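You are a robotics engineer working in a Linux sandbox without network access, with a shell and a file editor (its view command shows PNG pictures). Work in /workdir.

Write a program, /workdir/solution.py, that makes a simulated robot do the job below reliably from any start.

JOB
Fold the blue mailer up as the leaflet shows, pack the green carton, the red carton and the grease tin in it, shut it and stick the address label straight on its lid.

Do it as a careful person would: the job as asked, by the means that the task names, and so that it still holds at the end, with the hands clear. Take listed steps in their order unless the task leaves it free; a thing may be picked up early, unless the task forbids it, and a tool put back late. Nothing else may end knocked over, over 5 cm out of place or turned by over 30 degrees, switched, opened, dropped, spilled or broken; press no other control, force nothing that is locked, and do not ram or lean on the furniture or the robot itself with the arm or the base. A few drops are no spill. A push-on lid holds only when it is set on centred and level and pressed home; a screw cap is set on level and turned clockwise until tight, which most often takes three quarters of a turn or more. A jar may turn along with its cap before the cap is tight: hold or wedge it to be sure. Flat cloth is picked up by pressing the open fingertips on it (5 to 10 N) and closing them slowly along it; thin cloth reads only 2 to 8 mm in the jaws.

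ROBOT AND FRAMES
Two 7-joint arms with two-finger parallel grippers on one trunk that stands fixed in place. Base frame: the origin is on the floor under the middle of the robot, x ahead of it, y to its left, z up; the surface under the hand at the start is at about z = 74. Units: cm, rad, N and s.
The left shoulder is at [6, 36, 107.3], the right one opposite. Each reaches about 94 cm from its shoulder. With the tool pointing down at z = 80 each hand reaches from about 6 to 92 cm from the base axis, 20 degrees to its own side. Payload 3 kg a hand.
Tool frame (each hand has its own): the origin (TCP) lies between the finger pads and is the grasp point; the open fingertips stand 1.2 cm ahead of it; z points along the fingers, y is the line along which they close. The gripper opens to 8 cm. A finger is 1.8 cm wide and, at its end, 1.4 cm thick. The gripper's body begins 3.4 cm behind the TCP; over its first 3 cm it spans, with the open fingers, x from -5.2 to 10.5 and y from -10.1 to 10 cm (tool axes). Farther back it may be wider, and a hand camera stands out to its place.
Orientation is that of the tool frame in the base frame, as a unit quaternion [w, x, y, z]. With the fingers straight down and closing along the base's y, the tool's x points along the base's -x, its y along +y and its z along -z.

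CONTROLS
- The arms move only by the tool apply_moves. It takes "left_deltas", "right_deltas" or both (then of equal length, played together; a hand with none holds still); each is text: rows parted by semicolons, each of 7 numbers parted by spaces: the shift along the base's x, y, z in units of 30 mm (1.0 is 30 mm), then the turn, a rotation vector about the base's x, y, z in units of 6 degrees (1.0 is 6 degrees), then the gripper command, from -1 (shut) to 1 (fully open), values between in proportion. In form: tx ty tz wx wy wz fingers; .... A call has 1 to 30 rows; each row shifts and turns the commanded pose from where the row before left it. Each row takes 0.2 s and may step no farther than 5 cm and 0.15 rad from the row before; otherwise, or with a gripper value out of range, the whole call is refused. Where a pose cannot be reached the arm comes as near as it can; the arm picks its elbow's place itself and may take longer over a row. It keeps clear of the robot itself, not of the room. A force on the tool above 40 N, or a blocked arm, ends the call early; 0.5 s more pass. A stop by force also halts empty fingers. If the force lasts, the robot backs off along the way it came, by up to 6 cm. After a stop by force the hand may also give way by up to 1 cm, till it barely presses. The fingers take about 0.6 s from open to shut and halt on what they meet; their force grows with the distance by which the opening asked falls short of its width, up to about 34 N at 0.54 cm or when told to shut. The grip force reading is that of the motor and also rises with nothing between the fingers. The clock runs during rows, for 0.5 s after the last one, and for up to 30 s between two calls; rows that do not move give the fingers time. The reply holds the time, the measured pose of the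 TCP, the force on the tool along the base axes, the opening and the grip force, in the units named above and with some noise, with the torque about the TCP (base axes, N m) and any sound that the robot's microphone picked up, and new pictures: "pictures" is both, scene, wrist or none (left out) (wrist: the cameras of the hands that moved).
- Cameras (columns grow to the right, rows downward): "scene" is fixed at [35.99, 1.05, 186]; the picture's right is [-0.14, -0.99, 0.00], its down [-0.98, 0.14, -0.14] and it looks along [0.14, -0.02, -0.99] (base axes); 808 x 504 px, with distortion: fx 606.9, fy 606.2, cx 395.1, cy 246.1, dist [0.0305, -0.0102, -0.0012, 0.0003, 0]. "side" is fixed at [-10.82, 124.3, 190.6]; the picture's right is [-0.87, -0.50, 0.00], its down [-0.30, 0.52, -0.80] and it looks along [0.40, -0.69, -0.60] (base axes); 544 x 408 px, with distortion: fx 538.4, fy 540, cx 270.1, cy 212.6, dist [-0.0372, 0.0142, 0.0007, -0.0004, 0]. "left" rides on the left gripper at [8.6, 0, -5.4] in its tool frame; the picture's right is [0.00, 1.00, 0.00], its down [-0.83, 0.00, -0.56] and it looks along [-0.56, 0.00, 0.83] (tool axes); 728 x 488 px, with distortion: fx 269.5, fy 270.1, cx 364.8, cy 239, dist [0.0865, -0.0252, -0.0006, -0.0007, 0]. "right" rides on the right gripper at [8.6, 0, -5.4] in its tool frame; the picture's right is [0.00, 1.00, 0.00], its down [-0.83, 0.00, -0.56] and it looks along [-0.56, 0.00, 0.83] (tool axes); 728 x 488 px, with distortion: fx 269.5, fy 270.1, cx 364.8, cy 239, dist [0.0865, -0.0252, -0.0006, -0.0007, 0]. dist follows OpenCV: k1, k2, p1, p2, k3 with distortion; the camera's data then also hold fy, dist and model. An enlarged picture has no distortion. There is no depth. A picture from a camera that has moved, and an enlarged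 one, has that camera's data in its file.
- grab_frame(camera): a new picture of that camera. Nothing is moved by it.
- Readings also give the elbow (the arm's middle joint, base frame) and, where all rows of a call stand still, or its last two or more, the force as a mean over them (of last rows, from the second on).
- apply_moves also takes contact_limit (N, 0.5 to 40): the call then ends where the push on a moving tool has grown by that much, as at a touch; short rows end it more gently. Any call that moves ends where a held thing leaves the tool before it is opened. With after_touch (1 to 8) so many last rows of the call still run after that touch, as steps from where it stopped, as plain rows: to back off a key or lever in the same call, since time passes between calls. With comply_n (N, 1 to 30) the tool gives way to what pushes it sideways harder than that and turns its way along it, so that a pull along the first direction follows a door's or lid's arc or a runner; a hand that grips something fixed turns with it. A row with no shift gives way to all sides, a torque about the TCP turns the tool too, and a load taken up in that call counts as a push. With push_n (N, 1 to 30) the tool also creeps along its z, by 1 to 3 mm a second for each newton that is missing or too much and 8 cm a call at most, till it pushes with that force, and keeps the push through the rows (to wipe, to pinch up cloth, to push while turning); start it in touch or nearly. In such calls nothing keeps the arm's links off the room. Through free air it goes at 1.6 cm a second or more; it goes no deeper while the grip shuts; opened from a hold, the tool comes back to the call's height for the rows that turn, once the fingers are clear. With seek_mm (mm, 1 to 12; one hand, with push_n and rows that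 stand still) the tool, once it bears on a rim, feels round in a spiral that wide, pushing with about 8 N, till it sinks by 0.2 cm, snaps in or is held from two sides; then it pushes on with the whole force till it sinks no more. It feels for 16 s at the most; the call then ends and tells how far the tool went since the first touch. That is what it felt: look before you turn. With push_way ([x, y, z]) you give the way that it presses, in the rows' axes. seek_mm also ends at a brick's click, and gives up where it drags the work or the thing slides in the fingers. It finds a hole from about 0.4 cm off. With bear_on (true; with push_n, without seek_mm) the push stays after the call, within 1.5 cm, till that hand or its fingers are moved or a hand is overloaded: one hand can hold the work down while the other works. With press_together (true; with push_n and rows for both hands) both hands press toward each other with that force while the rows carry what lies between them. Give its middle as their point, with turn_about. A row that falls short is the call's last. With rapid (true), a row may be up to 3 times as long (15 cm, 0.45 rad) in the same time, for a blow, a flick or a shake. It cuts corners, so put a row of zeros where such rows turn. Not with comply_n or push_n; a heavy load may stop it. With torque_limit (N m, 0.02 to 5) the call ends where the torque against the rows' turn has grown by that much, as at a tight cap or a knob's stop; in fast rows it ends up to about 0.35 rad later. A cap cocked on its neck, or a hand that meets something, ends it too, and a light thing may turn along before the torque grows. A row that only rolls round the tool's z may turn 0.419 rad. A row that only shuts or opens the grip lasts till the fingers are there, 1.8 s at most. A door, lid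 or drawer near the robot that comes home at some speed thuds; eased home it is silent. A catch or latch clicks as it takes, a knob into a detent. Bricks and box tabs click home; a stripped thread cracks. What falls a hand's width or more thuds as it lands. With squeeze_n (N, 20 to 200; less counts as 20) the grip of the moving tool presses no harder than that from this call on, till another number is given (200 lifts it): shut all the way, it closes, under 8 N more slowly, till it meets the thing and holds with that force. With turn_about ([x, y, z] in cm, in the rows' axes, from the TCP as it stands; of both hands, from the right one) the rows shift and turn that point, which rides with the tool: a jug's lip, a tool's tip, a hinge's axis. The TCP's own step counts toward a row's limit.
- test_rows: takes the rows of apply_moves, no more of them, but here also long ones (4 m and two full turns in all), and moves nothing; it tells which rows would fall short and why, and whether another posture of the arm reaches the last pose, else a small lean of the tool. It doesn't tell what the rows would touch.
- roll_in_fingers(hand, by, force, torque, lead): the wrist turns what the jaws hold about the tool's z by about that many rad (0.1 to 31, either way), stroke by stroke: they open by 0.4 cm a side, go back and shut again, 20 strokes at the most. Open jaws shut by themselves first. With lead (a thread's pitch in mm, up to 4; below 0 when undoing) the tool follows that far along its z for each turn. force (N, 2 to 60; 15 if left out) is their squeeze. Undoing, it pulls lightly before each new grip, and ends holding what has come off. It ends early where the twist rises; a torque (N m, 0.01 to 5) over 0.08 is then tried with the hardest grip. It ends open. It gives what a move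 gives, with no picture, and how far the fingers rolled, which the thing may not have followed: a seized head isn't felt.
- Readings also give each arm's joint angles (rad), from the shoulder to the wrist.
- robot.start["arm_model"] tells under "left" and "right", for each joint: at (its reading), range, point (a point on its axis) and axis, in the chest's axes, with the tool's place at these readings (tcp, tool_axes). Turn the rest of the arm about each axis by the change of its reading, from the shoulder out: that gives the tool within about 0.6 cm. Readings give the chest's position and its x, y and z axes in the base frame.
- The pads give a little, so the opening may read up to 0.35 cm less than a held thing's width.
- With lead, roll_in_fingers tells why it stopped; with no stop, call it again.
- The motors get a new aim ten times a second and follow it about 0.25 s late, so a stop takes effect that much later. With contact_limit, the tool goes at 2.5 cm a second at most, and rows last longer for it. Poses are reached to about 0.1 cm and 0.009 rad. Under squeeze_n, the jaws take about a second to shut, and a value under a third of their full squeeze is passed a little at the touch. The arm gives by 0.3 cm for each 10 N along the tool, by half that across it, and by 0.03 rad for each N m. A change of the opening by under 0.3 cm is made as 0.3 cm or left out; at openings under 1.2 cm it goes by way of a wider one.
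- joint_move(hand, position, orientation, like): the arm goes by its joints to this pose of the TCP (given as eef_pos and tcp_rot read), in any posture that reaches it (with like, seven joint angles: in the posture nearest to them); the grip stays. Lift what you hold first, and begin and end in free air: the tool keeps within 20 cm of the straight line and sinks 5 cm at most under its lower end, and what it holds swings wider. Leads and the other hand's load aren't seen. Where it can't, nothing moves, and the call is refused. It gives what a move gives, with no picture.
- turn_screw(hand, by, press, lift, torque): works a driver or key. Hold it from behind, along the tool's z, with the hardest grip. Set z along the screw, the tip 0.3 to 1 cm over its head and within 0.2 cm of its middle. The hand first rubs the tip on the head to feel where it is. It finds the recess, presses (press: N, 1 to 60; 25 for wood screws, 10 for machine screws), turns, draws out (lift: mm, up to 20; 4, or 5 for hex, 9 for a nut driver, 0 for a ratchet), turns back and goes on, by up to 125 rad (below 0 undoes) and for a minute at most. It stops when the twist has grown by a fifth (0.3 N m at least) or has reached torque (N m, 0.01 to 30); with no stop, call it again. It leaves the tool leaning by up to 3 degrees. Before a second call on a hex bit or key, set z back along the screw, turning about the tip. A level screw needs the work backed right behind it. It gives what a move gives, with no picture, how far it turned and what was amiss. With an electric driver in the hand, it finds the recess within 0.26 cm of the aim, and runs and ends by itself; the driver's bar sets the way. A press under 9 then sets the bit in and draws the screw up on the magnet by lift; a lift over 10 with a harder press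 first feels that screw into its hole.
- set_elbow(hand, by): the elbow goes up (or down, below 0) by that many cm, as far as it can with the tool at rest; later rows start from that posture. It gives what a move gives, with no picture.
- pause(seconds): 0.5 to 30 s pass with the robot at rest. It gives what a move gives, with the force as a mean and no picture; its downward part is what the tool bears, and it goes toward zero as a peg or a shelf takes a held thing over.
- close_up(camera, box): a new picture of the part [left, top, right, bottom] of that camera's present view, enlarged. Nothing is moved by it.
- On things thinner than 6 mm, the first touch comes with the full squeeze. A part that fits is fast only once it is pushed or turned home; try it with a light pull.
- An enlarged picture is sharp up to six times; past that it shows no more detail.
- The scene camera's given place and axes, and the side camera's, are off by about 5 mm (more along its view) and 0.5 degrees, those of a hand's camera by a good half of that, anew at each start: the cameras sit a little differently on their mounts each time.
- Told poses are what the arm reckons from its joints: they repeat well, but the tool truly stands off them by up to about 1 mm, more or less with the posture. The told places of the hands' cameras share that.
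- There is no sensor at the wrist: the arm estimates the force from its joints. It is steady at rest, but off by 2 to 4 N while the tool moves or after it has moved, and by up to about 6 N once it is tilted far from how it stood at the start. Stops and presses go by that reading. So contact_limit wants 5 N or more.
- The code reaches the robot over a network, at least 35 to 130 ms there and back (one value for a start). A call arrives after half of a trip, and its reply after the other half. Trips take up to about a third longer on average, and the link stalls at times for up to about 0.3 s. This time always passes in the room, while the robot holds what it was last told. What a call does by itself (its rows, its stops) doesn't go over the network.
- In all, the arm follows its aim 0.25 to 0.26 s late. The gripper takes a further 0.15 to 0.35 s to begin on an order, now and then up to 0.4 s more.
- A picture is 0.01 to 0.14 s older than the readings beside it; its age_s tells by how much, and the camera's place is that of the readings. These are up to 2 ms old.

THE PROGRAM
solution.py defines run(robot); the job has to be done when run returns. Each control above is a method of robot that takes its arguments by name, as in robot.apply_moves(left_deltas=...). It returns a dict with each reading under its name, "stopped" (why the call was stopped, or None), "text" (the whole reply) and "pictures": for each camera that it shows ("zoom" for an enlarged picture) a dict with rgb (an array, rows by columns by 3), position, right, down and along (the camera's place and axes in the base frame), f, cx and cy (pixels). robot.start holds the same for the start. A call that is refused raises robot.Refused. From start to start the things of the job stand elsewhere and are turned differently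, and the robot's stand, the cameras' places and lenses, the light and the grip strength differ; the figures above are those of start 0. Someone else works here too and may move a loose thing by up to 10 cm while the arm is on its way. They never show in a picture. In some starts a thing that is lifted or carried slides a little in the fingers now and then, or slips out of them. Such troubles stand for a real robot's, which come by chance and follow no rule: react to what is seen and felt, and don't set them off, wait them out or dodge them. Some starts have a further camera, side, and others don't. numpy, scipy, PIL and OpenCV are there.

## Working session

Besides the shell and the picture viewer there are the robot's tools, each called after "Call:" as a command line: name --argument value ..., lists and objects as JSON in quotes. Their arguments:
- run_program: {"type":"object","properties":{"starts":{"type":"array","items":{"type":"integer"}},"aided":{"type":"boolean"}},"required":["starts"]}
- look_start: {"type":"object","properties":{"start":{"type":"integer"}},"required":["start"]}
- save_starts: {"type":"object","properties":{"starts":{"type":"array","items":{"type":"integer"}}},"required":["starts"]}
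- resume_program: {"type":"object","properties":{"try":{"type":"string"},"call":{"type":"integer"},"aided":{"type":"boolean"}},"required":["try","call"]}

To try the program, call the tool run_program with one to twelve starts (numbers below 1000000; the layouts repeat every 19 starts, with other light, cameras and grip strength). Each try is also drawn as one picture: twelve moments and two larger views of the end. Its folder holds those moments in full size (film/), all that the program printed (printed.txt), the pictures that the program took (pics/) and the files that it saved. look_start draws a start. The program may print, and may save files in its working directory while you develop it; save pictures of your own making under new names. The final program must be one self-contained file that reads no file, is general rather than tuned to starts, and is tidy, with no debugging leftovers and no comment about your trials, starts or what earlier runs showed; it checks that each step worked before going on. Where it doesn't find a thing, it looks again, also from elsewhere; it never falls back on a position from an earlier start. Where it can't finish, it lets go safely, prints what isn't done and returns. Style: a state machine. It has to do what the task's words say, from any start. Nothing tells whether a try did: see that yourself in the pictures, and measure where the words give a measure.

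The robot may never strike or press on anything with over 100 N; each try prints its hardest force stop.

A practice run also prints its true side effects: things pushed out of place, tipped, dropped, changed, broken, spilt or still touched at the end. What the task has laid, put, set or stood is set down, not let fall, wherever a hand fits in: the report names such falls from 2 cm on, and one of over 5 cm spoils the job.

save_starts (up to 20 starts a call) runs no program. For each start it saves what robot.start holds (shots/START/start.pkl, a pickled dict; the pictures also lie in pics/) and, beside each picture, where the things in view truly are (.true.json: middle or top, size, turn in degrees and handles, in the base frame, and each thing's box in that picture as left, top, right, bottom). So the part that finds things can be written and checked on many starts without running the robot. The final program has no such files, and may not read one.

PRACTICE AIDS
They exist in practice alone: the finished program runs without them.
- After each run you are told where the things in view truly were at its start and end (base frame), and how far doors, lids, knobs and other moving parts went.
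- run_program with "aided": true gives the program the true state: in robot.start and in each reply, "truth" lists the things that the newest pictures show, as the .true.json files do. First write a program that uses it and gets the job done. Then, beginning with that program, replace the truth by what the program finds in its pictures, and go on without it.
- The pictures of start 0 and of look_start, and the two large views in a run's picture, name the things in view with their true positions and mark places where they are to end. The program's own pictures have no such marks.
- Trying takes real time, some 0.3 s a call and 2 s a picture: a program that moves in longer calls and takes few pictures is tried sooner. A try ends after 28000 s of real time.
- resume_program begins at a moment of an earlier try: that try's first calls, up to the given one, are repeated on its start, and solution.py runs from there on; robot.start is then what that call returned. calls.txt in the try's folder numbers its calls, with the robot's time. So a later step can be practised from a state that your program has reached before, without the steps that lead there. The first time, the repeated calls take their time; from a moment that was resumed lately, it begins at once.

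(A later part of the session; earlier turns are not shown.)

Call:
run_program --starts '[109,110,111,112,113,114,115,116,117,118,119,120]'

```text
start 109: the program ran to its end; ended at 460 s after 261 calls; force stops 1, the hardest at 40 N; side effects: none; picture: runs/149_start109/film.png
truly, at the start (base frame, cm): blue mailer middle [51.8, -2.1, 74.1], turned -97.0 degrees; green carton middle [53.8, 49.3, 75.6], turned -32.0 degrees; blue mailer inside top [52.2, -2.1, 74.3], turned -97.0 degrees; red carton middle [49.7, 42.7, 75.6], turned -32.0 degrees; grease tin middle [45.6, 36.3, 75.6], turned -32.0 degrees; address label middle [59.1, -28.8, 81.5], turned -100.0 degrees; blue mailer front wall middle [42.8, -1.0, 74.1], turned to 0.0 degrees (shut 90.0, open 0.0); blue mailer right front ear middle [41.5, -13.0, 74.1], turned to -0.0 degrees (shut 90.0, open 0.0); blue mailer right outer wall middle [50.3, -15.3, 74.1], turned to -0.0 degrees (shut 90.0, open 0.0); blue mailer back wall middle [60.9, -3.1, 74.1], turned to -0.0 degrees (shut 90.0, open 0.0); order board middle [49.6, 42.5, 74.4], turned -32.0 degrees; blue mailer left inner wall middle [54.2, 18.6, 74.1], turned to 0.0 degrees (shut 90.0, open 0.0); blue mailer left front ear middle [44.3, 10.9, 74.1], turned to -0.0 degrees (shut 90.0, open 0.0); blue mailer right wall top middle [49.9, -19.1, 74.1], turned to 0.0 degrees (shut 90.0, open 0.0); blue mailer left outer wall middle [53.3, 11.1, 74.1], turned to -0.0 degrees (shut 90.0, open 0.0); blue mailer right back ear middle [59.3, -15.0, 74.1], turned to 0.0 degrees (shut 90.0, open 0.0)
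truly, at the end (base frame, cm): blue mailer middle [50.0, 2.1, 74.2], turned -90.0 degrees; green carton middle [53.8, 49.3, 75.6], turned -32.0 degrees; blue mailer inside top [50.4, 2.1, 74.3], turned -90.0 degrees; red carton middle [49.7, 42.7, 75.6], turned -32.0 degrees; grease tin middle [45.6, 36.3, 75.6], turned -32.0 degrees; address label middle [59.1, -28.8, 81.5], turned -100.0 degrees; label feeder middle [63.3, -29.6, 77.7], turned -100.0 degrees; order board middle [49.6, 42.6, 74.4], turned -32.0 degrees; blue mailer left lid wing middle [65.5, 13.4, 81.7], turned to 0.4 degrees (shut 90.0, open 0.0); teal swim shirt middle [73.7, -52.9, 77.2], its own corners (two of the hem, then the upper outer ends) [[81.6, -52.5, 74.1], [74.4, -53.3, 74.1], [68.8, -43.1, 74.1], [79.2, -60.6, 74.1]], the middle of its top edge [65.3, -50.7, 74.5], 21% lying open; blue mailer left inner wall middle [49.9, 22.9, 74.2], turned to 0.3 degrees (shut 90.0, open 0.0); blue mailer left wall top middle [49.9, 19.2, 74.2], turned to 0.2 degrees (shut 90.0, open 0.0); blue mailer right inner wall middle [50.1, -18.7, 74.2], turned to -0.1 degrees (shut 90.0, open 0.0); blue mailer right lid wing middle [65.5, -9.1, 81.7], turned to 1.0 degrees (shut 90.0, open 0.0); blue mailer left back ear middle [58.2, 14.1, 76.2], turned to 0.0 degrees (shut 90.0, open 0.0); orange towel middle [69.8, 61.0, 75.9], its own corners [[66.8, 56.2, 74.3], [61.2, 64.6, 74.3], [64.7, 65.9, 78.0], [82.1, 52.5, 74.3]], 36% lying open
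truly, parts that move: blue mailer front wall turns from 90 (shut) to 0 (open) degrees: 0 at the start, 0 to 146.6 on the way, 86.2 at the end; blue mailer right front ear turns from 90 (shut) to 0 (open) degrees: -0 at the start, -27.9 to -0 on the way, -13.2 at the end; blue mailer right outer wall turns from 90 (shut) to 0 (open) degrees: -0 at the start, -0.8 to 1.5 on the way, 0.6 at the end; blue mailer back wall turns from 90 (shut) to 0 (open) degrees: -0 at the start, -0 to 96.6 on the way, 37.3 at the end; blue mailer left inner wall turns from 90 (shut) to 0 (open) degrees: 0 at the start, 0 to 0.3 on the way, 0.3 at the end; blue mailer left front ear turns from 90 (shut) to 0 (open) degrees: -0 at the start, -27.9 to -0 on the way, -13.2 at the end; blue mailer right wall top turns from 90 (shut) to 0 (open) degrees: 0 at the start, 0 to 0 on the way, 0 at the end; blue mailer left outer wall turns from 90 (shut) to 0 (open) degrees: -0 at the start, -0 to 0.1 on the way, 0.1 at the end
back_wall: stopped in row 14 (left hand): the force on the tool passed its limit at 40 N (the readings are from after the stop); the commanded pose is now the measured one
back_wall: the mailer is not in the left hand
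back_wall: the mailer is not in the left hand
back_wall: the mailer is not in the left hand
back_wall: the mailer is not in the left hand
back_wall: the mailer is not in the left hand
back_wall: the mailer is not in the left hand
back_wall: the mailer is not in the left hand
back_wall: the mailer is not in the left hand
back_wall: the mailer is not in the left hand
back_wall: the mailer is not in the left hand
back_wall: the mailer is not in the left hand
back_wall: the mailer is not in the left hand
Not done: fold the mailer, pack the green carton, pack the red carton, pack the grease tin, shut the lid, stick the label

start 110: the program ran to its end; ended at 745 s after 400 calls; force stops 0; side effects: none; picture: runs/149_start110/film.png
truly, at the start (base frame, cm): blue mailer middle [58.1, -3.0, 74.1], turned -80.0 degrees; green carton middle [55.6, 26.7, 75.6], turned 177.0 degrees; blue mailer inside top [58.5, -2.9, 74.3], turned -80.0 degrees; red carton middle [56.0, 34.5, 75.6], turned 177.0 degrees; grease tin middle [56.4, 42.1, 75.6], turned 177.0 degrees; address label middle [64.0, -36.3, 81.5], turned -88.0 degrees; blue mailer left inner wall middle [54.5, 17.5, 74.1], turned to 0.0 degrees (shut 90.0, open 0.0); blue mailer left wall top middle [55.2, 13.9, 74.1], turned to 0.0 degrees (shut 90.0, open 0.0); order board middle [56.0, 34.7, 74.4], turned 177.0 degrees; blue mailer left outer wall middle [55.8, 10.1, 74.1], turned to -0.0 degrees (shut 90.0, open 0.0); blue mailer left front ear middle [47.2, 7.3, 74.1], turned to -0.0 degrees (shut 90.0, open 0.0); blue mailer left back ear middle [64.9, 10.4, 74.1], turned to 0.0 degrees (shut 90.0, open 0.0); blue mailer right outer wall middle [60.4, -16.1, 74.1], turned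 to -0.0 degrees (shut 90.0, open 0.0); blue mailer right wall top middle [61.1, -19.8, 74.1], turned to 0.0 degrees (shut 90.0, open 0.0); blue mailer right back ear middle [69.0, -13.2, 74.1], turned to 0.0 degrees (shut 90.0, open 0.0); blue mailer right inner wall middle [61.7, -23.5, 74.1], turned to 0.0 degrees (shut 90.0, open 0.0)
truly, at the end (base frame, cm): blue mailer middle [56.5, -0.8, 74.1], turned -89.0 degrees; green carton middle [57.1, -3.6, 75.1], turned -179.0 degrees; red carton middle [56.9, 2.1, 75.1], turned -178.0 degrees; grease tin middle [56.0, -0.9, 76.7], turned -2.0 degrees; address label middle [56.7, -2.9, 81.0], turned -88.0 degrees; label feeder middle [68.3, -36.1, 77.7], turned -88.0 degrees; order board middle [56.0, 34.7, 74.4], turned 177.0 degrees; orange towel middle [74.8, 51.0, 75.9], its own corners [[71.8, 46.2, 74.3], [66.2, 54.6, 74.3], [69.7, 55.9, 78.0], [87.1, 42.5, 74.3]], 36% lying open; blue mailer right wall top middle [56.6, -10.3, 81.1], turned to 82.2 degrees (shut 90.0, open 0.0); blue mailer left wall top middle [56.3, 8.7, 81.1], turned to 80.5 degrees (shut 90.0, open 0.0); blue mailer right outer wall middle [56.6, -10.7, 77.6], turned to 89.6 degrees (shut 90.0, open 0.0); blue mailer right lid wing middle [56.8, -9.4, 78.3], turned to 91.4 degrees (shut 90.0, open 0.0); blue mailer right inner wall middle [56.6, -9.9, 77.7], turned to 97.1 degrees (shut 90.0, open 0.0); blue mailer right front ear middle [53.5, -10.4, 77.5], turned to 89.5 degrees (shut 90.0, open 0.0); blue mailer left outer wall middle [56.3, 9.0, 77.6], turned to 89.7 degrees (shut 90.0, open 0.0); blue mailer left back ear middle [59.4, 8.8, 77.4], turned to 89.5 degrees (shut 90.0, open 0.0)
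truly, parts that move: blue mailer left inner wall turns from 90 (shut) to 0 (open) degrees: 0 at the start, 0 to 112.2 on the way, 98.9 at the end; blue mailer left wall top turns from 90 (shut) to 0 (open) degrees: 0 at the start, -0.6 to 97 on the way, 80.5 at the end; blue mailer left outer wall turns from 90 (shut) to 0 (open) degrees: -0 at the start, -0 to 90.4 on the way, 89.7 at the end; blue mailer left front ear turns from 90 (shut) to 0 (open) degrees: -0 at the start, -22.1 to 134 on the way, 89.5 at the end; blue mailer left back ear turns from 90 (shut) to 0 (open) degrees: 0 at the start, -2.7 to 139.6 on the way, 89.5 at the end; blue mailer right outer wall turns from 90 (shut) to 0 (open) degrees: -0 at the start, -0 to 90.4 on the way, 89.6 at the end; blue mailer right wall top turns from 90 (shut) to 0 (open) degrees: 0 at the start, 0 to 97.9 on the way, 82.2 at the end; blue mailer right back ear turns from 90 (shut) to 0 (open) degrees: 0 at the start, -1.2 to 146.2 on the way, 89.5 at the end
place: the red carton has slipped out of the left hand

start 111: the program ran to its end; ended at 791 s after 419 calls; force stops 0; side effects: none; picture: runs/149_start111/film.png
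truly, at the start (base frame, cm): blue mailer middle [47.3, 5.5, 74.1], turned -108.0 degrees; green carton middle [65.5, 34.0, 75.6], turned -110.0 degrees; blue mailer inside top [47.7, 5.4, 74.3], turned -108.0 degrees; red carton middle [58.2, 36.7, 75.6], turned -110.0 degrees; grease tin middle [51.1, 39.3, 75.6], turned -110.0 degrees; address label middle [53.1, -34.6, 81.5], turned -90.0 degrees; blue mailer right lid wing middle [61.0, -10.8, 74.1], turned to 0.0 degrees (shut 90.0, open 0.0); blue mailer right back ear middle [52.1, -8.7, 74.1], turned to 0.0 degrees (shut 90.0, open 0.0); blue mailer tuck flap middle [72.6, -2.7, 74.1], turned to -0.0 degrees (shut 90.0, open 0.0); blue mailer lid middle [64.5, -0.1, 74.1], turned to -0.0 degrees (shut 90.0, open 0.0); label feeder middle [57.4, -34.6, 77.7], turned -90.0 degrees; blue mailer back wall middle [56.0, 2.7, 74.1], turned to -0.0 degrees (shut 90.0, open 0.0); blue mailer right outer wall middle [43.2, -7.1, 74.1], turned to -0.0 degrees (shut 90.0, open 0.0); blue mailer right wall top middle [42.0, -10.7, 74.1], turned to 0.0 degrees (shut 90.0, open 0.0); blue mailer right inner wall middle [40.8, -14.2, 74.1], turned to 0.0 degrees (shut 90.0, open 0.0); blue mailer left lid wing middle [67.9, 10.6, 74.1], turned to 0.0 degrees (shut 90.0, open 0.0)
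truly, at the end (base frame, cm): blue mailer middle [56.5, 0.3, 74.1], turned -90.0 degrees; green carton middle [57.2, -2.8, 75.1], turned 180.0 degrees; blue mailer inside top [56.9, 0.3, 74.3], turned -90.0 degrees; red carton middle [57.2, 3.2, 75.1], turned 178.0 degrees; grease tin middle [56.5, 0.2, 76.7], turned 57.0 degrees; address label middle [56.9, -1.7, 81.0], turned -90.0 degrees; label feeder middle [57.4, -34.6, 77.7], turned -90.0 degrees; order board middle [58.0, 36.8, 74.4], turned -110.0 degrees; orange towel middle [69.8, 56.0, 75.9], its own corners [[66.8, 51.2, 74.3], [61.2, 59.6, 74.3], [64.7, 60.9, 78.0], [82.1, 47.5, 74.3]], 36% lying open; blue mailer left wall top middle [56.5, 9.8, 81.1], turned to 85.7 degrees (shut 90.0, open 0.0); blue mailer right wall top middle [56.5, -9.3, 81.1], turned to 87.5 degrees (shut 90.0, open 0.0); teal swim shirt middle [73.7, -57.9, 77.2], its own corners (two of the hem, then the upper outer ends) [[81.6, -57.5, 74.1], [74.4, -58.3, 74.1], [68.8, -48.1, 74.1], [79.2, -65.6, 74.1]], the middle of its top edge [65.3, -55.7, 74.5], 21% lying open; blue mailer left outer wall middle [56.5, 10.1, 77.6], turned to 89.6 degrees (shut 90.0, open 0.0); blue mailer right outer wall middle [56.5, -9.6, 77.6], turned to 89.6 degrees (shut 90.0, open 0.0); blue mailer left back ear middle [59.6, 9.8, 77.4], turned to 89.5 degrees (shut 90.0, open 0.0); blue mailer left inner wall middle [56.5, 9.4, 77.7], turned to 93.7 degrees (shut 90.0, open 0.0)
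truly, parts that move: blue mailer right lid wing turns from 90 (shut) to 0 (open) degrees: 0 at the start, 0 to 158.3 on the way, 92.1 at the end; blue mailer right back ear turns from 90 (shut) to 0 (open) degrees: 0 at the start, -1.2 to 145.2 on the way, 89.5 at the end; blue mailer tuck flap turns from 90 (shut) to 0 (open) degrees: -0 at the start, -0 to 121.2 on the way, 88.1 at the end; blue mailer lid turns from 90 (shut) to 0 (open) degrees: -0 at the start, -2.2 to 91.5 on the way, 91.5 at the end; blue mailer back wall turns from 90 (shut) to 0 (open) degrees: -0 at the start, -0 to 91.1 on the way, 90.9 at the end; blue mailer right outer wall turns from 90 (shut) to 0 (open) degrees: -0 at the start, -0 to 90.4 on the way, 89.6 at the end; blue mailer right wall top turns from 90 (shut) to 0 (open) degrees: 0 at the start, 0 to 95.2 on the way, 87.5 at the end; blue mailer right inner wall turns from 90 (shut) to 0 (open) degrees: 0 at the start, 0 to 110 on the way, 91.9 at the end
take_up: the grease tin has slipped out of the left hand

start 112: the program ran to its end; ended at 724 s after 378 calls; force stops 0; side effects: none; picture: runs/149_start112/film.png
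truly, at the start (base frame, cm): blue mailer middle [46.3, 6.4, 74.1], turned -72.0 degrees; green carton middle [61.0, 40.8, 75.6], turned -96.0 degrees; blue mailer inside top [46.6, 6.5, 74.3], turned -72.0 degrees; red carton middle [53.3, 41.6, 75.6], turned -96.0 degrees; grease tin middle [45.7, 42.4, 75.6], turned -96.0 degrees; address label middle [50.1, -26.1, 81.5], turned -121.0 degrees; blue mailer right outer wall middle [50.3, -6.3, 74.1], turned to -0.0 degrees (shut 90.0, open 0.0); blue mailer right wall top middle [51.4, -9.9, 74.1], turned to 0.0 degrees (shut 90.0, open 0.0); blue mailer right front ear middle [41.3, -7.8, 74.1], turned to -0.0 degrees (shut 90.0, open 0.0); blue mailer right inner wall middle [52.5, -13.5, 74.1], turned to 0.0 degrees (shut 90.0, open 0.0); blue mailer right back ear middle [58.4, -2.4, 74.1], turned to 0.0 degrees (shut 90.0, open 0.0); blue mailer front wall middle [37.6, 3.6, 74.1], turned to 0.0 degrees (shut 90.0, open 0.0); blue mailer back wall middle [54.9, 9.1, 74.1], turned to -0.0 degrees (shut 90.0, open 0.0); label feeder middle [53.8, -28.3, 77.7], turned -121.0 degrees; blue mailer right lid wing middle [66.8, 1.1, 74.1], turned to 0.0 degrees (shut 90.0, open 0.0); order board middle [53.1, 41.6, 74.4], turned -96.0 degrees
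truly, at the end (base frame, cm): blue mailer middle [56.9, 0.3, 74.1], turned -87.0 degrees; green carton middle [57.8, -2.5, 75.1], turned 3.0 degrees; blue mailer inside top [57.3, 0.3, 74.3], turned -87.0 degrees; red carton middle [57.6, 3.4, 75.1], turned 4.0 degrees; grease tin middle [56.8, 0.4, 76.7], turned 87.0 degrees; address label middle [57.2, -1.7, 81.0], turned -86.0 degrees; label feeder middle [53.8, -28.3, 77.7], turned -121.0 degrees; order board middle [53.1, 41.6, 74.4], turned -96.0 degrees; teal swim shirt middle [73.7, -52.9, 77.2], its own corners (two of the hem, then the upper outer ends) [[81.6, -52.4, 74.1], [74.4, -53.3, 74.1], [68.8, -43.1, 74.1], [79.2, -60.6, 74.1]], the middle of its top edge [65.3, -50.7, 74.5], 21% lying open; blue mailer left wall top middle [56.3, 9.8, 81.1], turned to 81.2 degrees (shut 90.0, open 0.0); blue mailer right wall top middle [57.5, -9.2, 81.1], turned to 83.0 degrees (shut 90.0, open 0.0); orange towel middle [69.7, 61.0, 75.9], its own corners [[66.8, 56.2, 74.3], [61.1, 64.6, 74.3], [64.7, 65.9, 78.0], [82.1, 52.6, 74.3]], 36% lying open; blue mailer left outer wall middle [56.3, 10.1, 77.6], turned to 89.7 degrees (shut 90.0, open 0.0); blue mailer left back ear middle [59.4, 10.0, 77.4], turned to 89.5 degrees (shut 90.0, open 0.0); blue mailer right outer wall middle [57.5, -9.6, 77.6], turned to 89.6 degrees (shut 90.0, open 0.0); blue mailer left inner wall middle [56.3, 9.4, 77.8], turned to 98.2 degrees (shut 90.0, open 0.0)
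truly, parts that move: blue mailer right outer wall turns from 90 (shut) to 0 (open) degrees: -0 at the start, -0 to 90.4 on the way, 89.6 at the end; blue mailer right wall top turns from 90 (shut) to 0 (open) degrees: 0 at the start, 0 to 98.1 on the way, 83 at the end; blue mailer right front ear turns from 90 (shut) to 0 (open) degrees: -0 at the start, -25 to 134.7 on the way, 89.5 at the end; blue mailer right inner wall turns from 90 (shut) to 0 (open) degrees: 0 at the start, 0 to 106.3 on the way, 96.3 at the end; blue mailer right back ear turns from 90 (shut) to 0 (open) degrees: 0 at the start, -1.2 to 144.7 on the way, 89.5 at the end; blue mailer front wall turns from 90 (shut) to 0 (open) degrees: 0 at the start, 0 to 145.5 on the way, 89.4 at the end; blue mailer back wall turns from 90 (shut) to 0 (open) degrees: -0 at the start, -0 to 91.1 on the way, 90.9 at the end; blue mailer right lid wing turns from 90 (shut) to 0 (open) degrees: 0 at the start, 0 to 156.4 on the way, 91.8 at the end

start 113: the program ran to its end; ended at 748 s after 390 calls; force stops 0; side effects: none; picture: runs/149_start113/film.png
truly, at the start (base frame, cm): blue mailer middle [51.8, -6.1, 74.1], turned -64.0 degrees; green carton middle [65.1, 27.5, 75.6], turned -91.0 degrees; blue mailer inside top [52.2, -6.0, 74.3], turned -64.0 degrees; red carton middle [57.3, 27.6, 75.6], turned -91.0 degrees; grease tin middle [49.7, 27.7, 75.6], turned -91.0 degrees; address label middle [58.6, -43.2, 81.5], turned -100.0 degrees; order board middle [57.1, 27.6, 74.4], turned -91.0 degrees; blue mailer right outer wall middle [57.5, -18.1, 74.1], turned to -0.0 degrees (shut 90.0, open 0.0); blue mailer right wall top middle [59.2, -21.6, 74.1], turned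 to 0.0 degrees (shut 90.0, open 0.0); blue mailer right inner wall middle [60.8, -24.9, 74.1], turned to 0.0 degrees (shut 90.0, open 0.0); blue mailer right back ear middle [65.1, -13.1, 74.1], turned to 0.0 degrees (shut 90.0, open 0.0); blue mailer right front ear middle [48.9, -20.8, 74.1], turned to -0.0 degrees (shut 90.0, open 0.0); blue mailer left lid wing middle [63.2, 11.8, 74.1], turned to 0.0 degrees (shut 90.0, open 0.0); blue mailer left back ear middle [54.7, 8.6, 74.1], turned to 0.0 degrees (shut 90.0, open 0.0); blue mailer left inner wall middle [42.8, 12.6, 74.1], turned to 0.0 degrees (shut 90.0, open 0.0); blue mailer left wall top middle [44.4, 9.3, 74.1], turned to -0.0 degrees (shut 90.0, open 0.0)
truly, at the end (base frame, cm): blue mailer middle [56.6, -1.8, 74.1], turned -92.0 degrees; green carton middle [57.2, -4.7, 75.1], turned -2.0 degrees; blue mailer inside top [57.0, -1.8, 74.3], turned -92.0 degrees; red carton middle [57.4, 1.2, 75.1], turned -2.0 degrees; grease tin middle [56.5, -1.8, 76.7], turned 87.0 degrees; address label middle [56.7, -3.9, 81.0], turned -91.0 degrees; label feeder middle [62.8, -44.0, 77.7], turned -100.0 degrees; order board middle [57.1, 27.6, 74.4], turned -91.0 degrees; orange towel middle [74.7, 46.0, 75.9], its own corners [[71.8, 41.2, 74.3], [66.1, 49.6, 74.3], [69.7, 50.9, 78.0], [87.1, 37.6, 74.3]], 36% lying open; blue mailer right wall top middle [56.2, -11.3, 81.1], turned to 82.8 degrees (shut 90.0, open 0.0); blue mailer right outer wall middle [56.2, -11.6, 77.6], turned to 89.6 degrees (shut 90.0, open 0.0); blue mailer left wall top middle [56.9, 7.7, 81.1], turned to 81.4 degrees (shut 90.0, open 0.0); blue mailer right back ear middle [59.3, -11.4, 77.4], turned to 89.5 degrees (shut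 90.0, open 0.0); blue mailer right inner wall middle [56.3, -10.9, 77.7], turned to 96.6 degrees (shut 90.0, open 0.0); blue mailer right lid wing middle [56.4, -10.3, 78.3], turned to 93.9 degrees (shut 90.0, open 0.0); blue mailer right front ear middle [53.1, -11.2, 77.5], turned to 89.5 degrees (shut 90.0, open 0.0)
truly, parts that move: blue mailer right outer wall turns from 90 (shut) to 0 (open) degrees: -0 at the start, -0 to 90.4 on the way, 89.6 at the end; blue mailer right wall top turns from 90 (shut) to 0 (open) degrees: 0 at the start, 0 to 97.4 on the way, 82.8 at the end; blue mailer right inner wall turns from 90 (shut) to 0 (open) degrees: 0 at the start, 0 to 103.5 on the way, 96.6 at the end; blue mailer right back ear turns from 90 (shut) to 0 (open) degrees: 0 at the start, -1.2 to 143.6 on the way, 89.5 at the end; blue mailer right front ear turns from 90 (shut) to 0 (open) degrees: -0 at the start, -27.9 to 134.5 on the way, 89.5 at the end; blue mailer left lid wing turns from 90 (shut) to 0 (open) degrees: 0 at the start, 0 to 158.9 on the way, 94 at the end; blue mailer left back ear turns from 90 (shut) to 0 (open) degrees: 0 at the start, -2.9 to 140.3 on the way, 89.5 at the end; blue mailer left inner wall turns from 90 (shut) to 0 (open) degrees: 0 at the start, 0 to 109.1 on the way, 98 at the end

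start 114: the program ran to its end; ended at 783 s after 413 calls; force stops 1, the hardest at 40 N; side effects: none; picture: runs/149_start114/film.png
truly, at the start (base frame, cm): blue mailer middle [46.0, 2.8, 74.1], turned -73.0 degrees; green carton middle [63.1, 35.1, 75.6], turned -100.0 degrees; blue mailer inside top [46.3, 2.9, 74.3], turned -73.0 degrees; red carton middle [55.4, 36.4, 75.6], turned -100.0 degrees; grease tin middle [47.9, 37.7, 75.6], turned -100.0 degrees; address label middle [48.1, -36.6, 81.5], turned -85.0 degrees; order board middle [55.2, 36.5, 74.4], turned -100.0 degrees; blue mailer right back ear middle [58.1, -6.0, 74.1], turned to 0.0 degrees (shut 90.0, open 0.0); blue mailer right lid wing middle [66.5, -2.6, 74.1], turned to 0.0 degrees (shut 90.0, open 0.0); blue mailer right inner wall middle [52.2, -17.1, 74.1], turned to 0.0 degrees (shut 90.0, open 0.0); blue mailer right wall top middle [51.1, -13.6, 74.1], turned to 0.0 degrees (shut 90.0, open 0.0); blue mailer right outer wall middle [49.9, -9.9, 74.1], turned to -0.0 degrees (shut 90.0, open 0.0); blue mailer left inner wall middle [39.8, 22.6, 74.1], turned to 0.0 degrees (shut 90.0, open 0.0); blue mailer left wall top middle [40.9, 19.1, 74.1], turned to 0.0 degrees (shut 90.0, open 0.0); orange towel middle [64.7, 56.0, 75.9], its own corners [[61.8, 51.2, 74.3], [56.1, 59.6, 74.3], [59.7, 60.9, 78.0], [77.1, 47.6, 74.3]], 36% lying open; blue mailer left back ear middle [50.9, 16.9, 74.1], turned to 0.0 degrees (shut 90.0, open 0.0)
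truly, at the end (base frame, cm): blue mailer middle [56.1, 0.0, 74.1], turned -92.0 degrees; green carton middle [56.7, -3.1, 75.1], turned -3.0 degrees; blue mailer inside top [56.5, 0.0, 74.3], turned -92.0 degrees; red carton middle [57.0, 2.9, 75.1], turned -2.0 degrees; grease tin middle [55.9, 0.0, 76.7], turned 84.0 degrees; address label middle [56.2, -2.0, 81.0], turned -92.0 degrees; label feeder middle [52.4, -36.2, 77.7], turned -85.0 degrees; order board middle [55.2, 36.5, 74.4], turned -100.0 degrees; orange towel middle [64.7, 56.0, 75.9], its own corners [[61.8, 51.2, 74.3], [56.1, 59.6, 74.3], [59.7, 60.9, 78.0], [77.1, 47.6, 74.3]], 36% lying open; teal swim shirt middle [68.7, -57.9, 77.2], its own corners (two of the hem, then the upper outer ends) [[76.6, -57.4, 74.1], [69.4, -58.3, 74.1], [63.8, -48.1, 74.1], [74.2, -65.6, 74.1]], the middle of its top edge [60.3, -55.7, 74.5], 21% lying open; blue mailer left wall top middle [56.4, 9.5, 81.1], turned to 82.7 degrees (shut 90.0, open 0.0); blue mailer right wall top middle [55.8, -9.5, 81.1], turned to 82.5 degrees (shut 90.0, open 0.0); blue mailer left outer wall middle [56.5, 9.8, 77.6], turned to 89.6 degrees (shut 90.0, open 0.0); blue mailer right outer wall middle [55.7, -9.8, 77.6], turned to 89.6 degrees (shut 90.0, open 0.0); blue mailer right back ear middle [58.8, -9.6, 77.4], turned to 89.5 degrees (shut 90.0, open 0.0); blue mailer left inner wall middle [56.4, 9.1, 77.7], turned to 96.6 degrees (shut 90.0, open 0.0)
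truly, parts that move: blue mailer right back ear turns from 90 (shut) to 0 (open) degrees: 0 at the start, -1.2 to 144.5 on the way, 89.5 at the end; blue mailer right lid wing turns from 90 (shut) to 0 (open) degrees: 0 at the start, 0 to 159.5 on the way, 90.8 at the end; blue mailer right inner wall turns from 90 (shut) to 0 (open) degrees: 0 at the start, 0 to 108.6 on the way, 96.9 at the end; blue mailer right wall top turns from 90 (shut) to 0 (open) degrees: 0 at the start, 0 to 97.7 on the way, 82.5 at the end; blue mailer right outer wall turns from 90 (shut) to 0 (open) degrees: -0 at the start, -0.1 to 90.4 on the way, 89.6 at the end; blue mailer left inner wall turns from 90 (shut) to 0 (open) degrees: 0 at the start, 0 to 108.5 on the way, 96.6 at the end; blue mailer left wall top turns from 90 (shut) to 0 (open) degrees: 0 at the start, -0.5 to 98.2 on the way, 82.7 at the end; blue mailer left back ear turns from 90 (shut) to 0 (open) degrees: 0 at the start, -3 to 140.6 on the way, 89.5 at the end
front_wall: stopped in row 13 (right hand): the force on the tool passed its limit at 40 N (the readings are from after the stop); the commanded pose is now the measured one

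start 115: the program ran to its end; ended at 1210 s after 709 calls; force stops 0; side effects: none; picture: runs/149_start115/film.png
truly, at the start (base frame, cm): blue mailer middle [43.3, -1.0, 74.1], turned -92.0 degrees; green carton middle [49.1, 29.9, 75.6], turned -87.0 degrees; blue mailer inside top [43.7, -1.0, 74.3], turned -92.0 degrees; red carton middle [41.3, 29.6, 75.6], turned -87.0 degrees; grease tin middle [33.7, 29.2, 75.6], turned -87.0 degrees; address label middle [39.4, -39.8, 81.5], turned -73.0 degrees; blue mailer right lid wing middle [60.9, -13.0, 74.1], turned to 0.0 degrees (shut 90.0, open 0.0); blue mailer right back ear middle [51.8, -13.4, 74.1], turned to 0.0 degrees (shut 90.0, open 0.0); blue mailer lid middle [61.3, -1.8, 74.1], turned to -0.0 degrees (shut 90.0, open 0.0); blue mailer tuck flap middle [69.9, -2.2, 74.1], turned to -0.0 degrees (shut 90.0, open 0.0); blue mailer back wall middle [52.4, -1.4, 74.1], turned to -0.0 degrees (shut 90.0, open 0.0); order board middle [41.1, 29.6, 74.4], turned -87.0 degrees; blue mailer right outer wall middle [42.8, -14.3, 74.1], turned to -0.0 degrees (shut 90.0, open 0.0); blue mailer right wall top middle [42.6, -18.1, 74.1], turned to 0.0 degrees (shut 90.0, open 0.0); blue mailer left inner wall middle [44.2, 19.8, 74.1], turned to 0.0 degrees (shut 90.0, open 0.0); blue mailer right inner wall middle [42.4, -21.8, 74.1], turned to 0.0 degrees (shut 90.0, open 0.0)
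truly, at the end (base frame, cm): blue mailer middle [77.4, 1.8, 74.1], turned -86.0 degrees; green carton middle [78.9, -1.4, 75.1], turned 8.0 degrees; red carton middle [78.4, 5.4, 75.1], turned -1.0 degrees; grease tin middle [80.3, 2.2, 76.7], turned 95.0 degrees; address label middle [39.5, -40.0, 81.5], turned -77.0 degrees; label feeder middle [43.6, -39.0, 77.7], turned -77.0 degrees; orange towel middle [59.7, 51.0, 75.9], its own corners [[56.8, 46.2, 74.3], [51.1, 54.6, 74.3], [54.7, 55.9, 78.0], [72.1, 42.6, 74.3]], 36% lying open; order board middle [41.1, 29.6, 74.4], turned -87.0 degrees; teal swim shirt middle [63.7, -62.9, 77.2], its own corners (two of the hem, then the upper outer ends) [[71.6, -62.4, 74.1], [64.4, -63.3, 74.1], [58.8, -53.1, 74.1], [69.2, -70.6, 74.1]], the middle of its top edge [55.3, -60.7, 74.5], 21% lying open; blue mailer left lid wing middle [76.3, 10.3, 81.9], turned to 94.7 degrees (shut 90.0, open 0.0); blue mailer left wall top middle [76.7, 11.3, 81.1], turned to 89.0 degrees (shut 90.0, open 0.0); blue mailer left front ear middle [73.7, 11.1, 77.4], turned to 89.5 degrees (shut 90.0, open 0.0); blue mailer tuck flap middle [70.7, 1.4, 87.7], turned to 22.4 degrees (shut 90.0, open 0.0); blue mailer left outer wall middle [76.7, 11.7, 77.6], turned to 89.6 degrees (shut 90.0, open 0.0); blue mailer left inner wall middle [76.8, 11.0, 77.7], turned to 90.4 degrees (shut 90.0, open 0.0)
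truly, parts that move: blue mailer right lid wing turns from 90 (shut) to 0 (open) degrees: 0 at the start, 0 to 156.9 on the way, 92.1 at the end; blue mailer right back ear turns from 90 (shut) to 0 (open) degrees: 0 at the start, -1.2 to 144.8 on the way, 89.5 at the end; blue mailer lid turns from 90 (shut) to 0 (open) degrees: -0 at the start, -2.1 to 88.2 on the way, 55.4 at the end; blue mailer tuck flap turns from 90 (shut) to 0 (open) degrees: -0 at the start, -0 to 49.5 on the way, 22.4 at the end; blue mailer back wall turns from 90 (shut) to 0 (open) degrees: -0 at the start, -0 to 91.1 on the way, 91.1 at the end; blue mailer right outer wall turns from 90 (shut) to 0 (open) degrees: -0 at the start, -0 to 90.4 on the way, 89.6 at the end; blue mailer right wall top turns from 90 (shut) to 0 (open) degrees: 0 at the start, 0 to 97.8 on the way, 90.4 at the end; blue mailer left inner wall turns from 90 (shut) to 0 (open) degrees: 0 at the start, 0 to 109 on the way, 90.4 at the end
shut: the mailer is not seen clearly
Not done: shut the lid, stick the label

start 116: the program ran to its end; ended at 769 s after 400 calls; force stops 0; side effects: none; picture: runs/149_start116/film.png
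truly, at the start (base frame, cm): blue mailer middle [50.7, -6.4, 74.1], turned -97.0 degrees; green carton middle [51.4, 27.6, 75.6], turned 86.0 degrees; blue mailer inside top [51.1, -6.5, 74.3], turned -97.0 degrees; red carton middle [59.2, 27.0, 75.6], turned 86.0 degrees; grease tin middle [66.8, 26.4, 75.6], turned 86.0 degrees; address label middle [62.2, -43.7, 81.5], turned -81.0 degrees; order board middle [59.4, 26.9, 74.4], turned 86.0 degrees; blue mailer right back ear middle [58.3, -19.4, 74.1], turned to 0.0 degrees (shut 90.0, open 0.0); blue mailer left inner wall middle [53.1, 14.3, 74.1], turned to 0.0 degrees (shut 90.0, open 0.0); blue mailer right lid wing middle [67.4, -19.7, 74.1], turned to 0.0 degrees (shut 90.0, open 0.0); blue mailer right wall top middle [48.8, -23.4, 74.1], turned to 0.0 degrees (shut 90.0, open 0.0); blue mailer right outer wall middle [49.2, -19.6, 74.1], turned to -0.0 degrees (shut 90.0, open 0.0); blue mailer right inner wall middle [48.4, -27.1, 74.1], turned to 0.0 degrees (shut 90.0, open 0.0); blue mailer left wall top middle [52.7, 10.6, 74.1], turned to 0.0 degrees (shut 90.0, open 0.0); label feeder middle [66.5, -43.0, 77.7], turned -81.0 degrees; blue mailer left outer wall middle [52.3, 6.8, 74.1], turned to -0.0 degrees (shut 90.0, open 0.0)
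truly, at the end (base frame, cm): blue mailer middle [56.7, -1.9, 74.1], turned -91.0 degrees; green carton middle [57.4, -4.9, 75.1], turned 179.0 degrees; blue mailer inside top [57.1, -1.9, 74.3], turned -91.0 degrees; red carton middle [57.6, 1.1, 75.1], turned 179.0 degrees; grease tin middle [56.7, -1.9, 76.7], turned -93.0 degrees; address label middle [56.9, -4.1, 81.0], turned -90.0 degrees; label feeder middle [66.4, -43.0, 77.7], turned -81.0 degrees; order board middle [59.4, 26.9, 74.4], turned 86.0 degrees; orange towel middle [74.7, 46.0, 75.9], its own corners [[71.8, 41.2, 74.3], [66.1, 49.6, 74.3], [69.7, 50.9, 78.0], [87.1, 37.6, 74.3]], 36% lying open; blue mailer right wall top middle [56.5, -11.4, 81.1], turned to 84.5 degrees (shut 90.0, open 0.0); blue mailer right outer wall middle [56.5, -11.7, 77.6], turned to 89.6 degrees (shut 90.0, open 0.0); blue mailer right back ear middle [59.6, -11.5, 77.4], turned to 89.5 degrees (shut 90.0, open 0.0); blue mailer right lid wing middle [56.7, -10.4, 78.3], turned to 93.2 degrees (shut 90.0, open 0.0); blue mailer right inner wall middle [56.5, -11.0, 77.7], turned to 94.9 degrees (shut 90.0, open 0.0); blue mailer left wall top middle [57.0, 7.6, 81.1], turned to 82.7 degrees (shut 90.0, open 0.0); blue mailer right front ear middle [53.3, -11.3, 77.5], turned to 89.5 degrees (shut 90.0, open 0.0)
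truly, parts that move: blue mailer right back ear turns from 90 (shut) to 0 (open) degrees: 0 at the start, -1.2 to 146 on the way, 89.5 at the end; blue mailer left inner wall turns from 90 (shut) to 0 (open) degrees: 0 at the start, 0 to 110.8 on the way, 96.7 at the end; blue mailer right lid wing turns from 90 (shut) to 0 (open) degrees: 0 at the start, 0 to 159.6 on the way, 93.2 at the end; blue mailer right wall top turns from 90 (shut) to 0 (open) degrees: 0 at the start, 0 to 98.5 on the way, 84.5 at the end; blue mailer right outer wall turns from 90 (shut) to 0 (open) degrees: -0 at the start, -0 to 90.4 on the way, 89.6 at the end; blue mailer right inner wall turns from 90 (shut) to 0 (open) degrees: 0 at the start, 0 to 106 on the way, 94.9 at the end; blue mailer left wall top turns from 90 (shut) to 0 (open) degrees: 0 at the start, -0.5 to 97.9 on the way, 82.7 at the end; blue mailer left outer wall turns from 90 (shut) to 0 (open) degrees: -0 at the start, -0 to 90.4 on the way, 89.6 at the end
back_wall: the mailer has slipped out of the left hand

start 117: the program ran to its end; ended at 723 s after 380 calls; force stops 0; side effects: none; picture: runs/149_start117/film.png
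truly, at the start (base frame, cm): blue mailer middle [35.5, 7.5, 74.1], turned -100.0 degrees; green carton middle [50.4, 41.0, 75.6], turned -81.0 degrees; blue mailer inside top [35.9, 7.5, 74.3], turned -100.0 degrees; red carton middle [42.7, 39.8, 75.6], turned -81.0 degrees; grease tin middle [35.1, 38.7, 75.6], turned -81.0 degrees; address label middle [45.2, -30.9, 81.5], turned -99.0 degrees; blue mailer right lid wing middle [51.3, -6.7, 74.1], turned to 0.0 degrees (shut 90.0, open 0.0); blue mailer right back ear middle [42.3, -5.9, 74.1], turned to 0.0 degrees (shut 90.0, open 0.0); blue mailer lid middle [53.3, 4.4, 74.1], turned to -0.0 degrees (shut 90.0, open 0.0); blue mailer back wall middle [44.5, 5.9, 74.1], turned to -0.0 degrees (shut 90.0, open 0.0); blue mailer right outer wall middle [33.2, -5.5, 74.1], turned to -0.0 degrees (shut 90.0, open 0.0); blue mailer tuck flap middle [61.8, 2.9, 74.1], turned to -0.0 degrees (shut 90.0, open 0.0); blue mailer right wall top middle [32.5, -9.3, 74.1], turned to 0.0 degrees (shut 90.0, open 0.0); blue mailer right inner wall middle [31.9, -12.9, 74.1], turned to 0.0 degrees (shut 90.0, open 0.0); blue mailer left lid wing middle [55.3, 15.5, 74.1], turned to 0.0 degrees (shut 90.0, open 0.0); blue mailer left back ear middle [46.5, 17.8, 74.1], turned to 0.0 degrees (shut 90.0, open 0.0)
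truly, at the end (base frame, cm): blue mailer middle [55.9, 0.1, 74.1], turned -90.0 degrees; green carton middle [56.6, -2.8, 75.1], turned -1.0 degrees; blue mailer inside top [56.3, 0.1, 74.3], turned -90.0 degrees; red carton middle [56.6, 3.2, 75.1], turned 0.0 degrees; grease tin middle [55.9, 0.1, 76.7], turned 98.0 degrees; address label middle [56.0, -1.7, 81.0], turned -90.0 degrees; label feeder middle [49.5, -31.6, 77.7], turned -99.0 degrees; teal swim shirt middle [63.7, -52.9, 77.2], its own corners (two of the hem, then the upper outer ends) [[71.6, -52.4, 74.1], [64.4, -53.3, 74.1], [58.8, -43.1, 74.1], [69.2, -60.6, 74.1]], the middle of its top edge [55.3, -50.7, 74.5], 21% lying open; order board middle [42.5, 39.8, 74.4], turned -81.0 degrees; blue mailer left wall top middle [55.9, 9.6, 81.1], turned to 80.8 degrees (shut 90.0, open 0.0); blue mailer right wall top middle [55.9, -9.4, 81.1], turned to 82.3 degrees (shut 90.0, open 0.0); orange towel middle [59.7, 61.0, 75.9], its own corners [[56.8, 56.2, 74.3], [51.1, 64.6, 74.3], [54.7, 65.9, 78.0], [72.1, 52.6, 74.3]], 36% lying open; blue mailer left outer wall middle [56.0, 9.9, 77.6], turned to 89.7 degrees (shut 90.0, open 0.0); blue mailer right outer wall middle [55.9, -9.8, 77.6], turned to 89.6 degrees (shut 90.0, open 0.0); blue mailer left back ear middle [59.0, 9.6, 77.4], turned to 89.5 degrees (shut 90.0, open 0.0); blue mailer left inner wall middle [55.9, 9.2, 77.8], turned to 98.6 degrees (shut 90.0, open 0.0)
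truly, parts that move: blue mailer right lid wing turns from 90 (shut) to 0 (open) degrees: 0 at the start, 0 to 160.5 on the way, 93.9 at the end; blue mailer right back ear turns from 90 (shut) to 0 (open) degrees: 0 at the start, -1.2 to 144.9 on the way, 89.5 at the end; blue mailer lid turns from 90 (shut) to 0 (open) degrees: -0 at the start, -1.8 to 91.5 on the way, 91.5 at the end; blue mailer back wall turns from 90 (shut) to 0 (open) degrees: -0 at the start, -0 to 91.1 on the way, 90.9 at the end; blue mailer right outer wall turns from 90 (shut) to 0 (open) degrees: -0 at the start, -0 to 90.4 on the way, 89.6 at the end; blue mailer tuck flap turns from 90 (shut) to 0 (open) degrees: -0 at the start, -0 to 117.5 on the way, 88.2 at the end; blue mailer right wall top turns from 90 (shut) to 0 (open) degrees: 0 at the start, -0.1 to 97.6 on the way, 82.3 at the end; blue mailer right inner wall turns from 90 (shut) to 0 (open) degrees: 0 at the start, -0.1 to 106.5 on the way, 97.1 at the end

start 118: the program ran to its end; ended at 815 s after 515 calls; force stops 0; side effects: none; picture: runs/149_start118/film.png
truly, at the start (base frame, cm): blue mailer middle [41.6, -3.1, 74.1], turned -74.0 degrees; green carton middle [48.9, 30.4, 75.6], turned 96.0 degrees; blue mailer inside top [42.0, -3.0, 74.3], turned -74.0 degrees; red carton middle [56.7, 31.2, 75.6], turned 96.0 degrees; grease tin middle [64.2, 32.0, 75.6], turned 96.0 degrees; address label middle [45.9, -39.8, 81.5], turned -90.0 degrees; blue mailer right lid wing middle [62.1, -8.8, 74.1], turned to 0.0 degrees (shut 90.0, open 0.0); order board middle [56.9, 31.3, 74.4], turned 96.0 degrees; blue mailer right back ear middle [53.6, -12.1, 74.1], turned to 0.0 degrees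 (shut 90.0, open 0.0); blue mailer left lid wing middle [55.8, 12.8, 74.1], turned to 0.0 degrees (shut 90.0, open 0.0); blue mailer left back ear middle [46.9, 11.0, 74.1], turned to 0.0 degrees (shut 90.0, open 0.0); blue mailer left inner wall middle [35.8, 16.9, 74.1], turned to 0.0 degrees (shut 90.0, open 0.0); blue mailer lid middle [59.0, 2.0, 74.1], turned to -0.0 degrees (shut 90.0, open 0.0); blue mailer left wall top middle [36.8, 13.3, 74.1], turned to 0.0 degrees (shut 90.0, open 0.0); blue mailer tuck flap middle [67.2, 4.4, 74.1], turned to -0.0 degrees (shut 90.0, open 0.0); blue mailer right wall top middle [46.5, -19.5, 74.1], turned to 0.0 degrees (shut 90.0, open 0.0)
truly, at the end (base frame, cm): blue mailer middle [57.0, -0.7, 74.1], turned -91.0 degrees; green carton middle [57.8, -3.5, 75.1], turned 179.0 degrees; blue mailer inside top [57.4, -0.7, 74.3], turned -91.0 degrees; red carton middle [57.6, 2.2, 75.1], turned 179.0 degrees; grease tin middle [57.0, -0.7, 76.7], turned -86.0 degrees; address label middle [45.9, -39.8, 81.5], turned -90.0 degrees; label feeder middle [50.2, -39.8, 77.7], turned -90.0 degrees; blue mailer right lid wing middle [62.5, -12.1, 86.5], turned to 1.0 degrees (shut 90.0, open 0.0); order board middle [56.9, 31.3, 74.4], turned 96.0 degrees; orange towel middle [64.8, 51.0, 75.9], its own corners [[61.8, 46.2, 74.3], [56.2, 54.6, 74.3], [59.7, 55.9, 78.0], [77.1, 42.5, 74.3]], 36% lying open; blue mailer left lid wing middle [62.9, 10.4, 86.5], turned to 0.5 degrees (shut 90.0, open 0.0); blue mailer right wall top middle [56.8, -10.2, 81.1], turned to 87.1 degrees (shut 90.0, open 0.0); blue mailer tuck flap middle [62.7, -0.8, 95.1], turned to 0.9 degrees (shut 90.0, open 0.0); blue mailer left wall top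 middle [57.2, 8.8, 81.1], turned to 83.1 degrees (shut 90.0, open 0.0); blue mailer right outer wall middle [56.8, -10.6, 77.6], turned to 89.6 degrees (shut 90.0, open 0.0); teal swim shirt middle [68.7, -62.9, 77.2], its own corners (two of the hem, then the upper outer ends) [[76.6, -62.5, 74.1], [69.4, -63.3, 74.1], [63.8, -53.1, 74.1], [74.2, -70.6, 74.1]], the middle of its top edge [60.3, -60.7, 74.5], 21% lying open
truly, parts that move: blue mailer right lid wing turns from 90 (shut) to 0 (open) degrees: 0 at the start, 0 to 2.5 on the way, 1 at the end; blue mailer right back ear turns from 90 (shut) to 0 (open) degrees: 0 at the start, -1.2 to 143.9 on the way, 89.5 at the end; blue mailer left lid wing turns from 90 (shut) to 0 (open) degrees: 0 at the start, 0 to 0.5 on the way, 0.5 at the end; blue mailer left back ear turns from 90 (shut) to 0 (open) degrees: 0 at the start, -2.8 to 139.5 on the way, 89.5 at the end; blue mailer left inner wall turns from 90 (shut) to 0 (open) degrees: 0 at the start, 0 to 109.1 on the way, 96.3 at the end; blue mailer lid turns from 90 (shut) to 0 (open) degrees: -0 at the start, -0.2 to 12.2 on the way, 0 at the end; blue mailer left wall top turns from 90 (shut) to 0 (open) degrees: 0 at the start, -0.5 to 98.3 on the way, 83.1 at the end; blue mailer tuck flap turns from 90 (shut) to 0 (open) degrees: -0 at the start, -0 to 3.4 on the way, 0.9 at the end
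take_up: the grease tin does not stay in sight and in place
take_up: the grease tin does not stay in sight and in place
Not done: pack the grease tin, shut the lid, stick the label

start 119: the program ran to its end; ended at 752 s after 392 calls; force stops 0; side effects: none; picture: runs/149_start119/film.png
truly, at the start (base frame, cm): blue mailer middle [46.9, 9.5, 74.1], turned -95.0 degrees; green carton middle [51.8, 42.3, 75.6], turned 82.0 degrees; blue mailer inside top [47.3, 9.4, 74.3], turned -95.0 degrees; red carton middle [59.5, 41.2, 75.6], turned 82.0 degrees; grease tin middle [67.0, 40.2, 75.6], turned 82.0 degrees; address label middle [48.2, -30.2, 81.5], turned -97.0 degrees; blue mailer right lid wing middle [63.9, -3.3, 74.1], turned to 0.0 degrees (shut 90.0, open 0.0); blue mailer right back ear middle [54.8, -3.3, 74.1], turned to 0.0 degrees (shut 90.0, open 0.0); order board middle [59.7, 41.2, 74.4], turned 82.0 degrees; blue mailer left inner wall middle [48.7, 30.2, 74.1], turned to 0.0 degrees (shut 90.0, open 0.0); blue mailer lid middle [64.9, 7.9, 74.1], turned to -0.0 degrees (shut 90.0, open 0.0); blue mailer left wall top middle [48.3, 26.5, 74.1], turned to 0.0 degrees (shut 90.0, open 0.0); blue mailer back wall middle [56.0, 8.7, 74.1], turned to -0.0 degrees (shut 90.0, open 0.0); blue mailer right outer wall middle [45.8, -3.8, 74.1], turned to -0.0 degrees (shut 90.0, open 0.0); blue mailer tuck flap middle [73.4, 7.2, 74.1], turned to -0.0 degrees (shut 90.0, open 0.0); blue mailer right wall top middle [45.5, -7.6, 74.1], turned to 0.0 degrees (shut 90.0, open 0.0)
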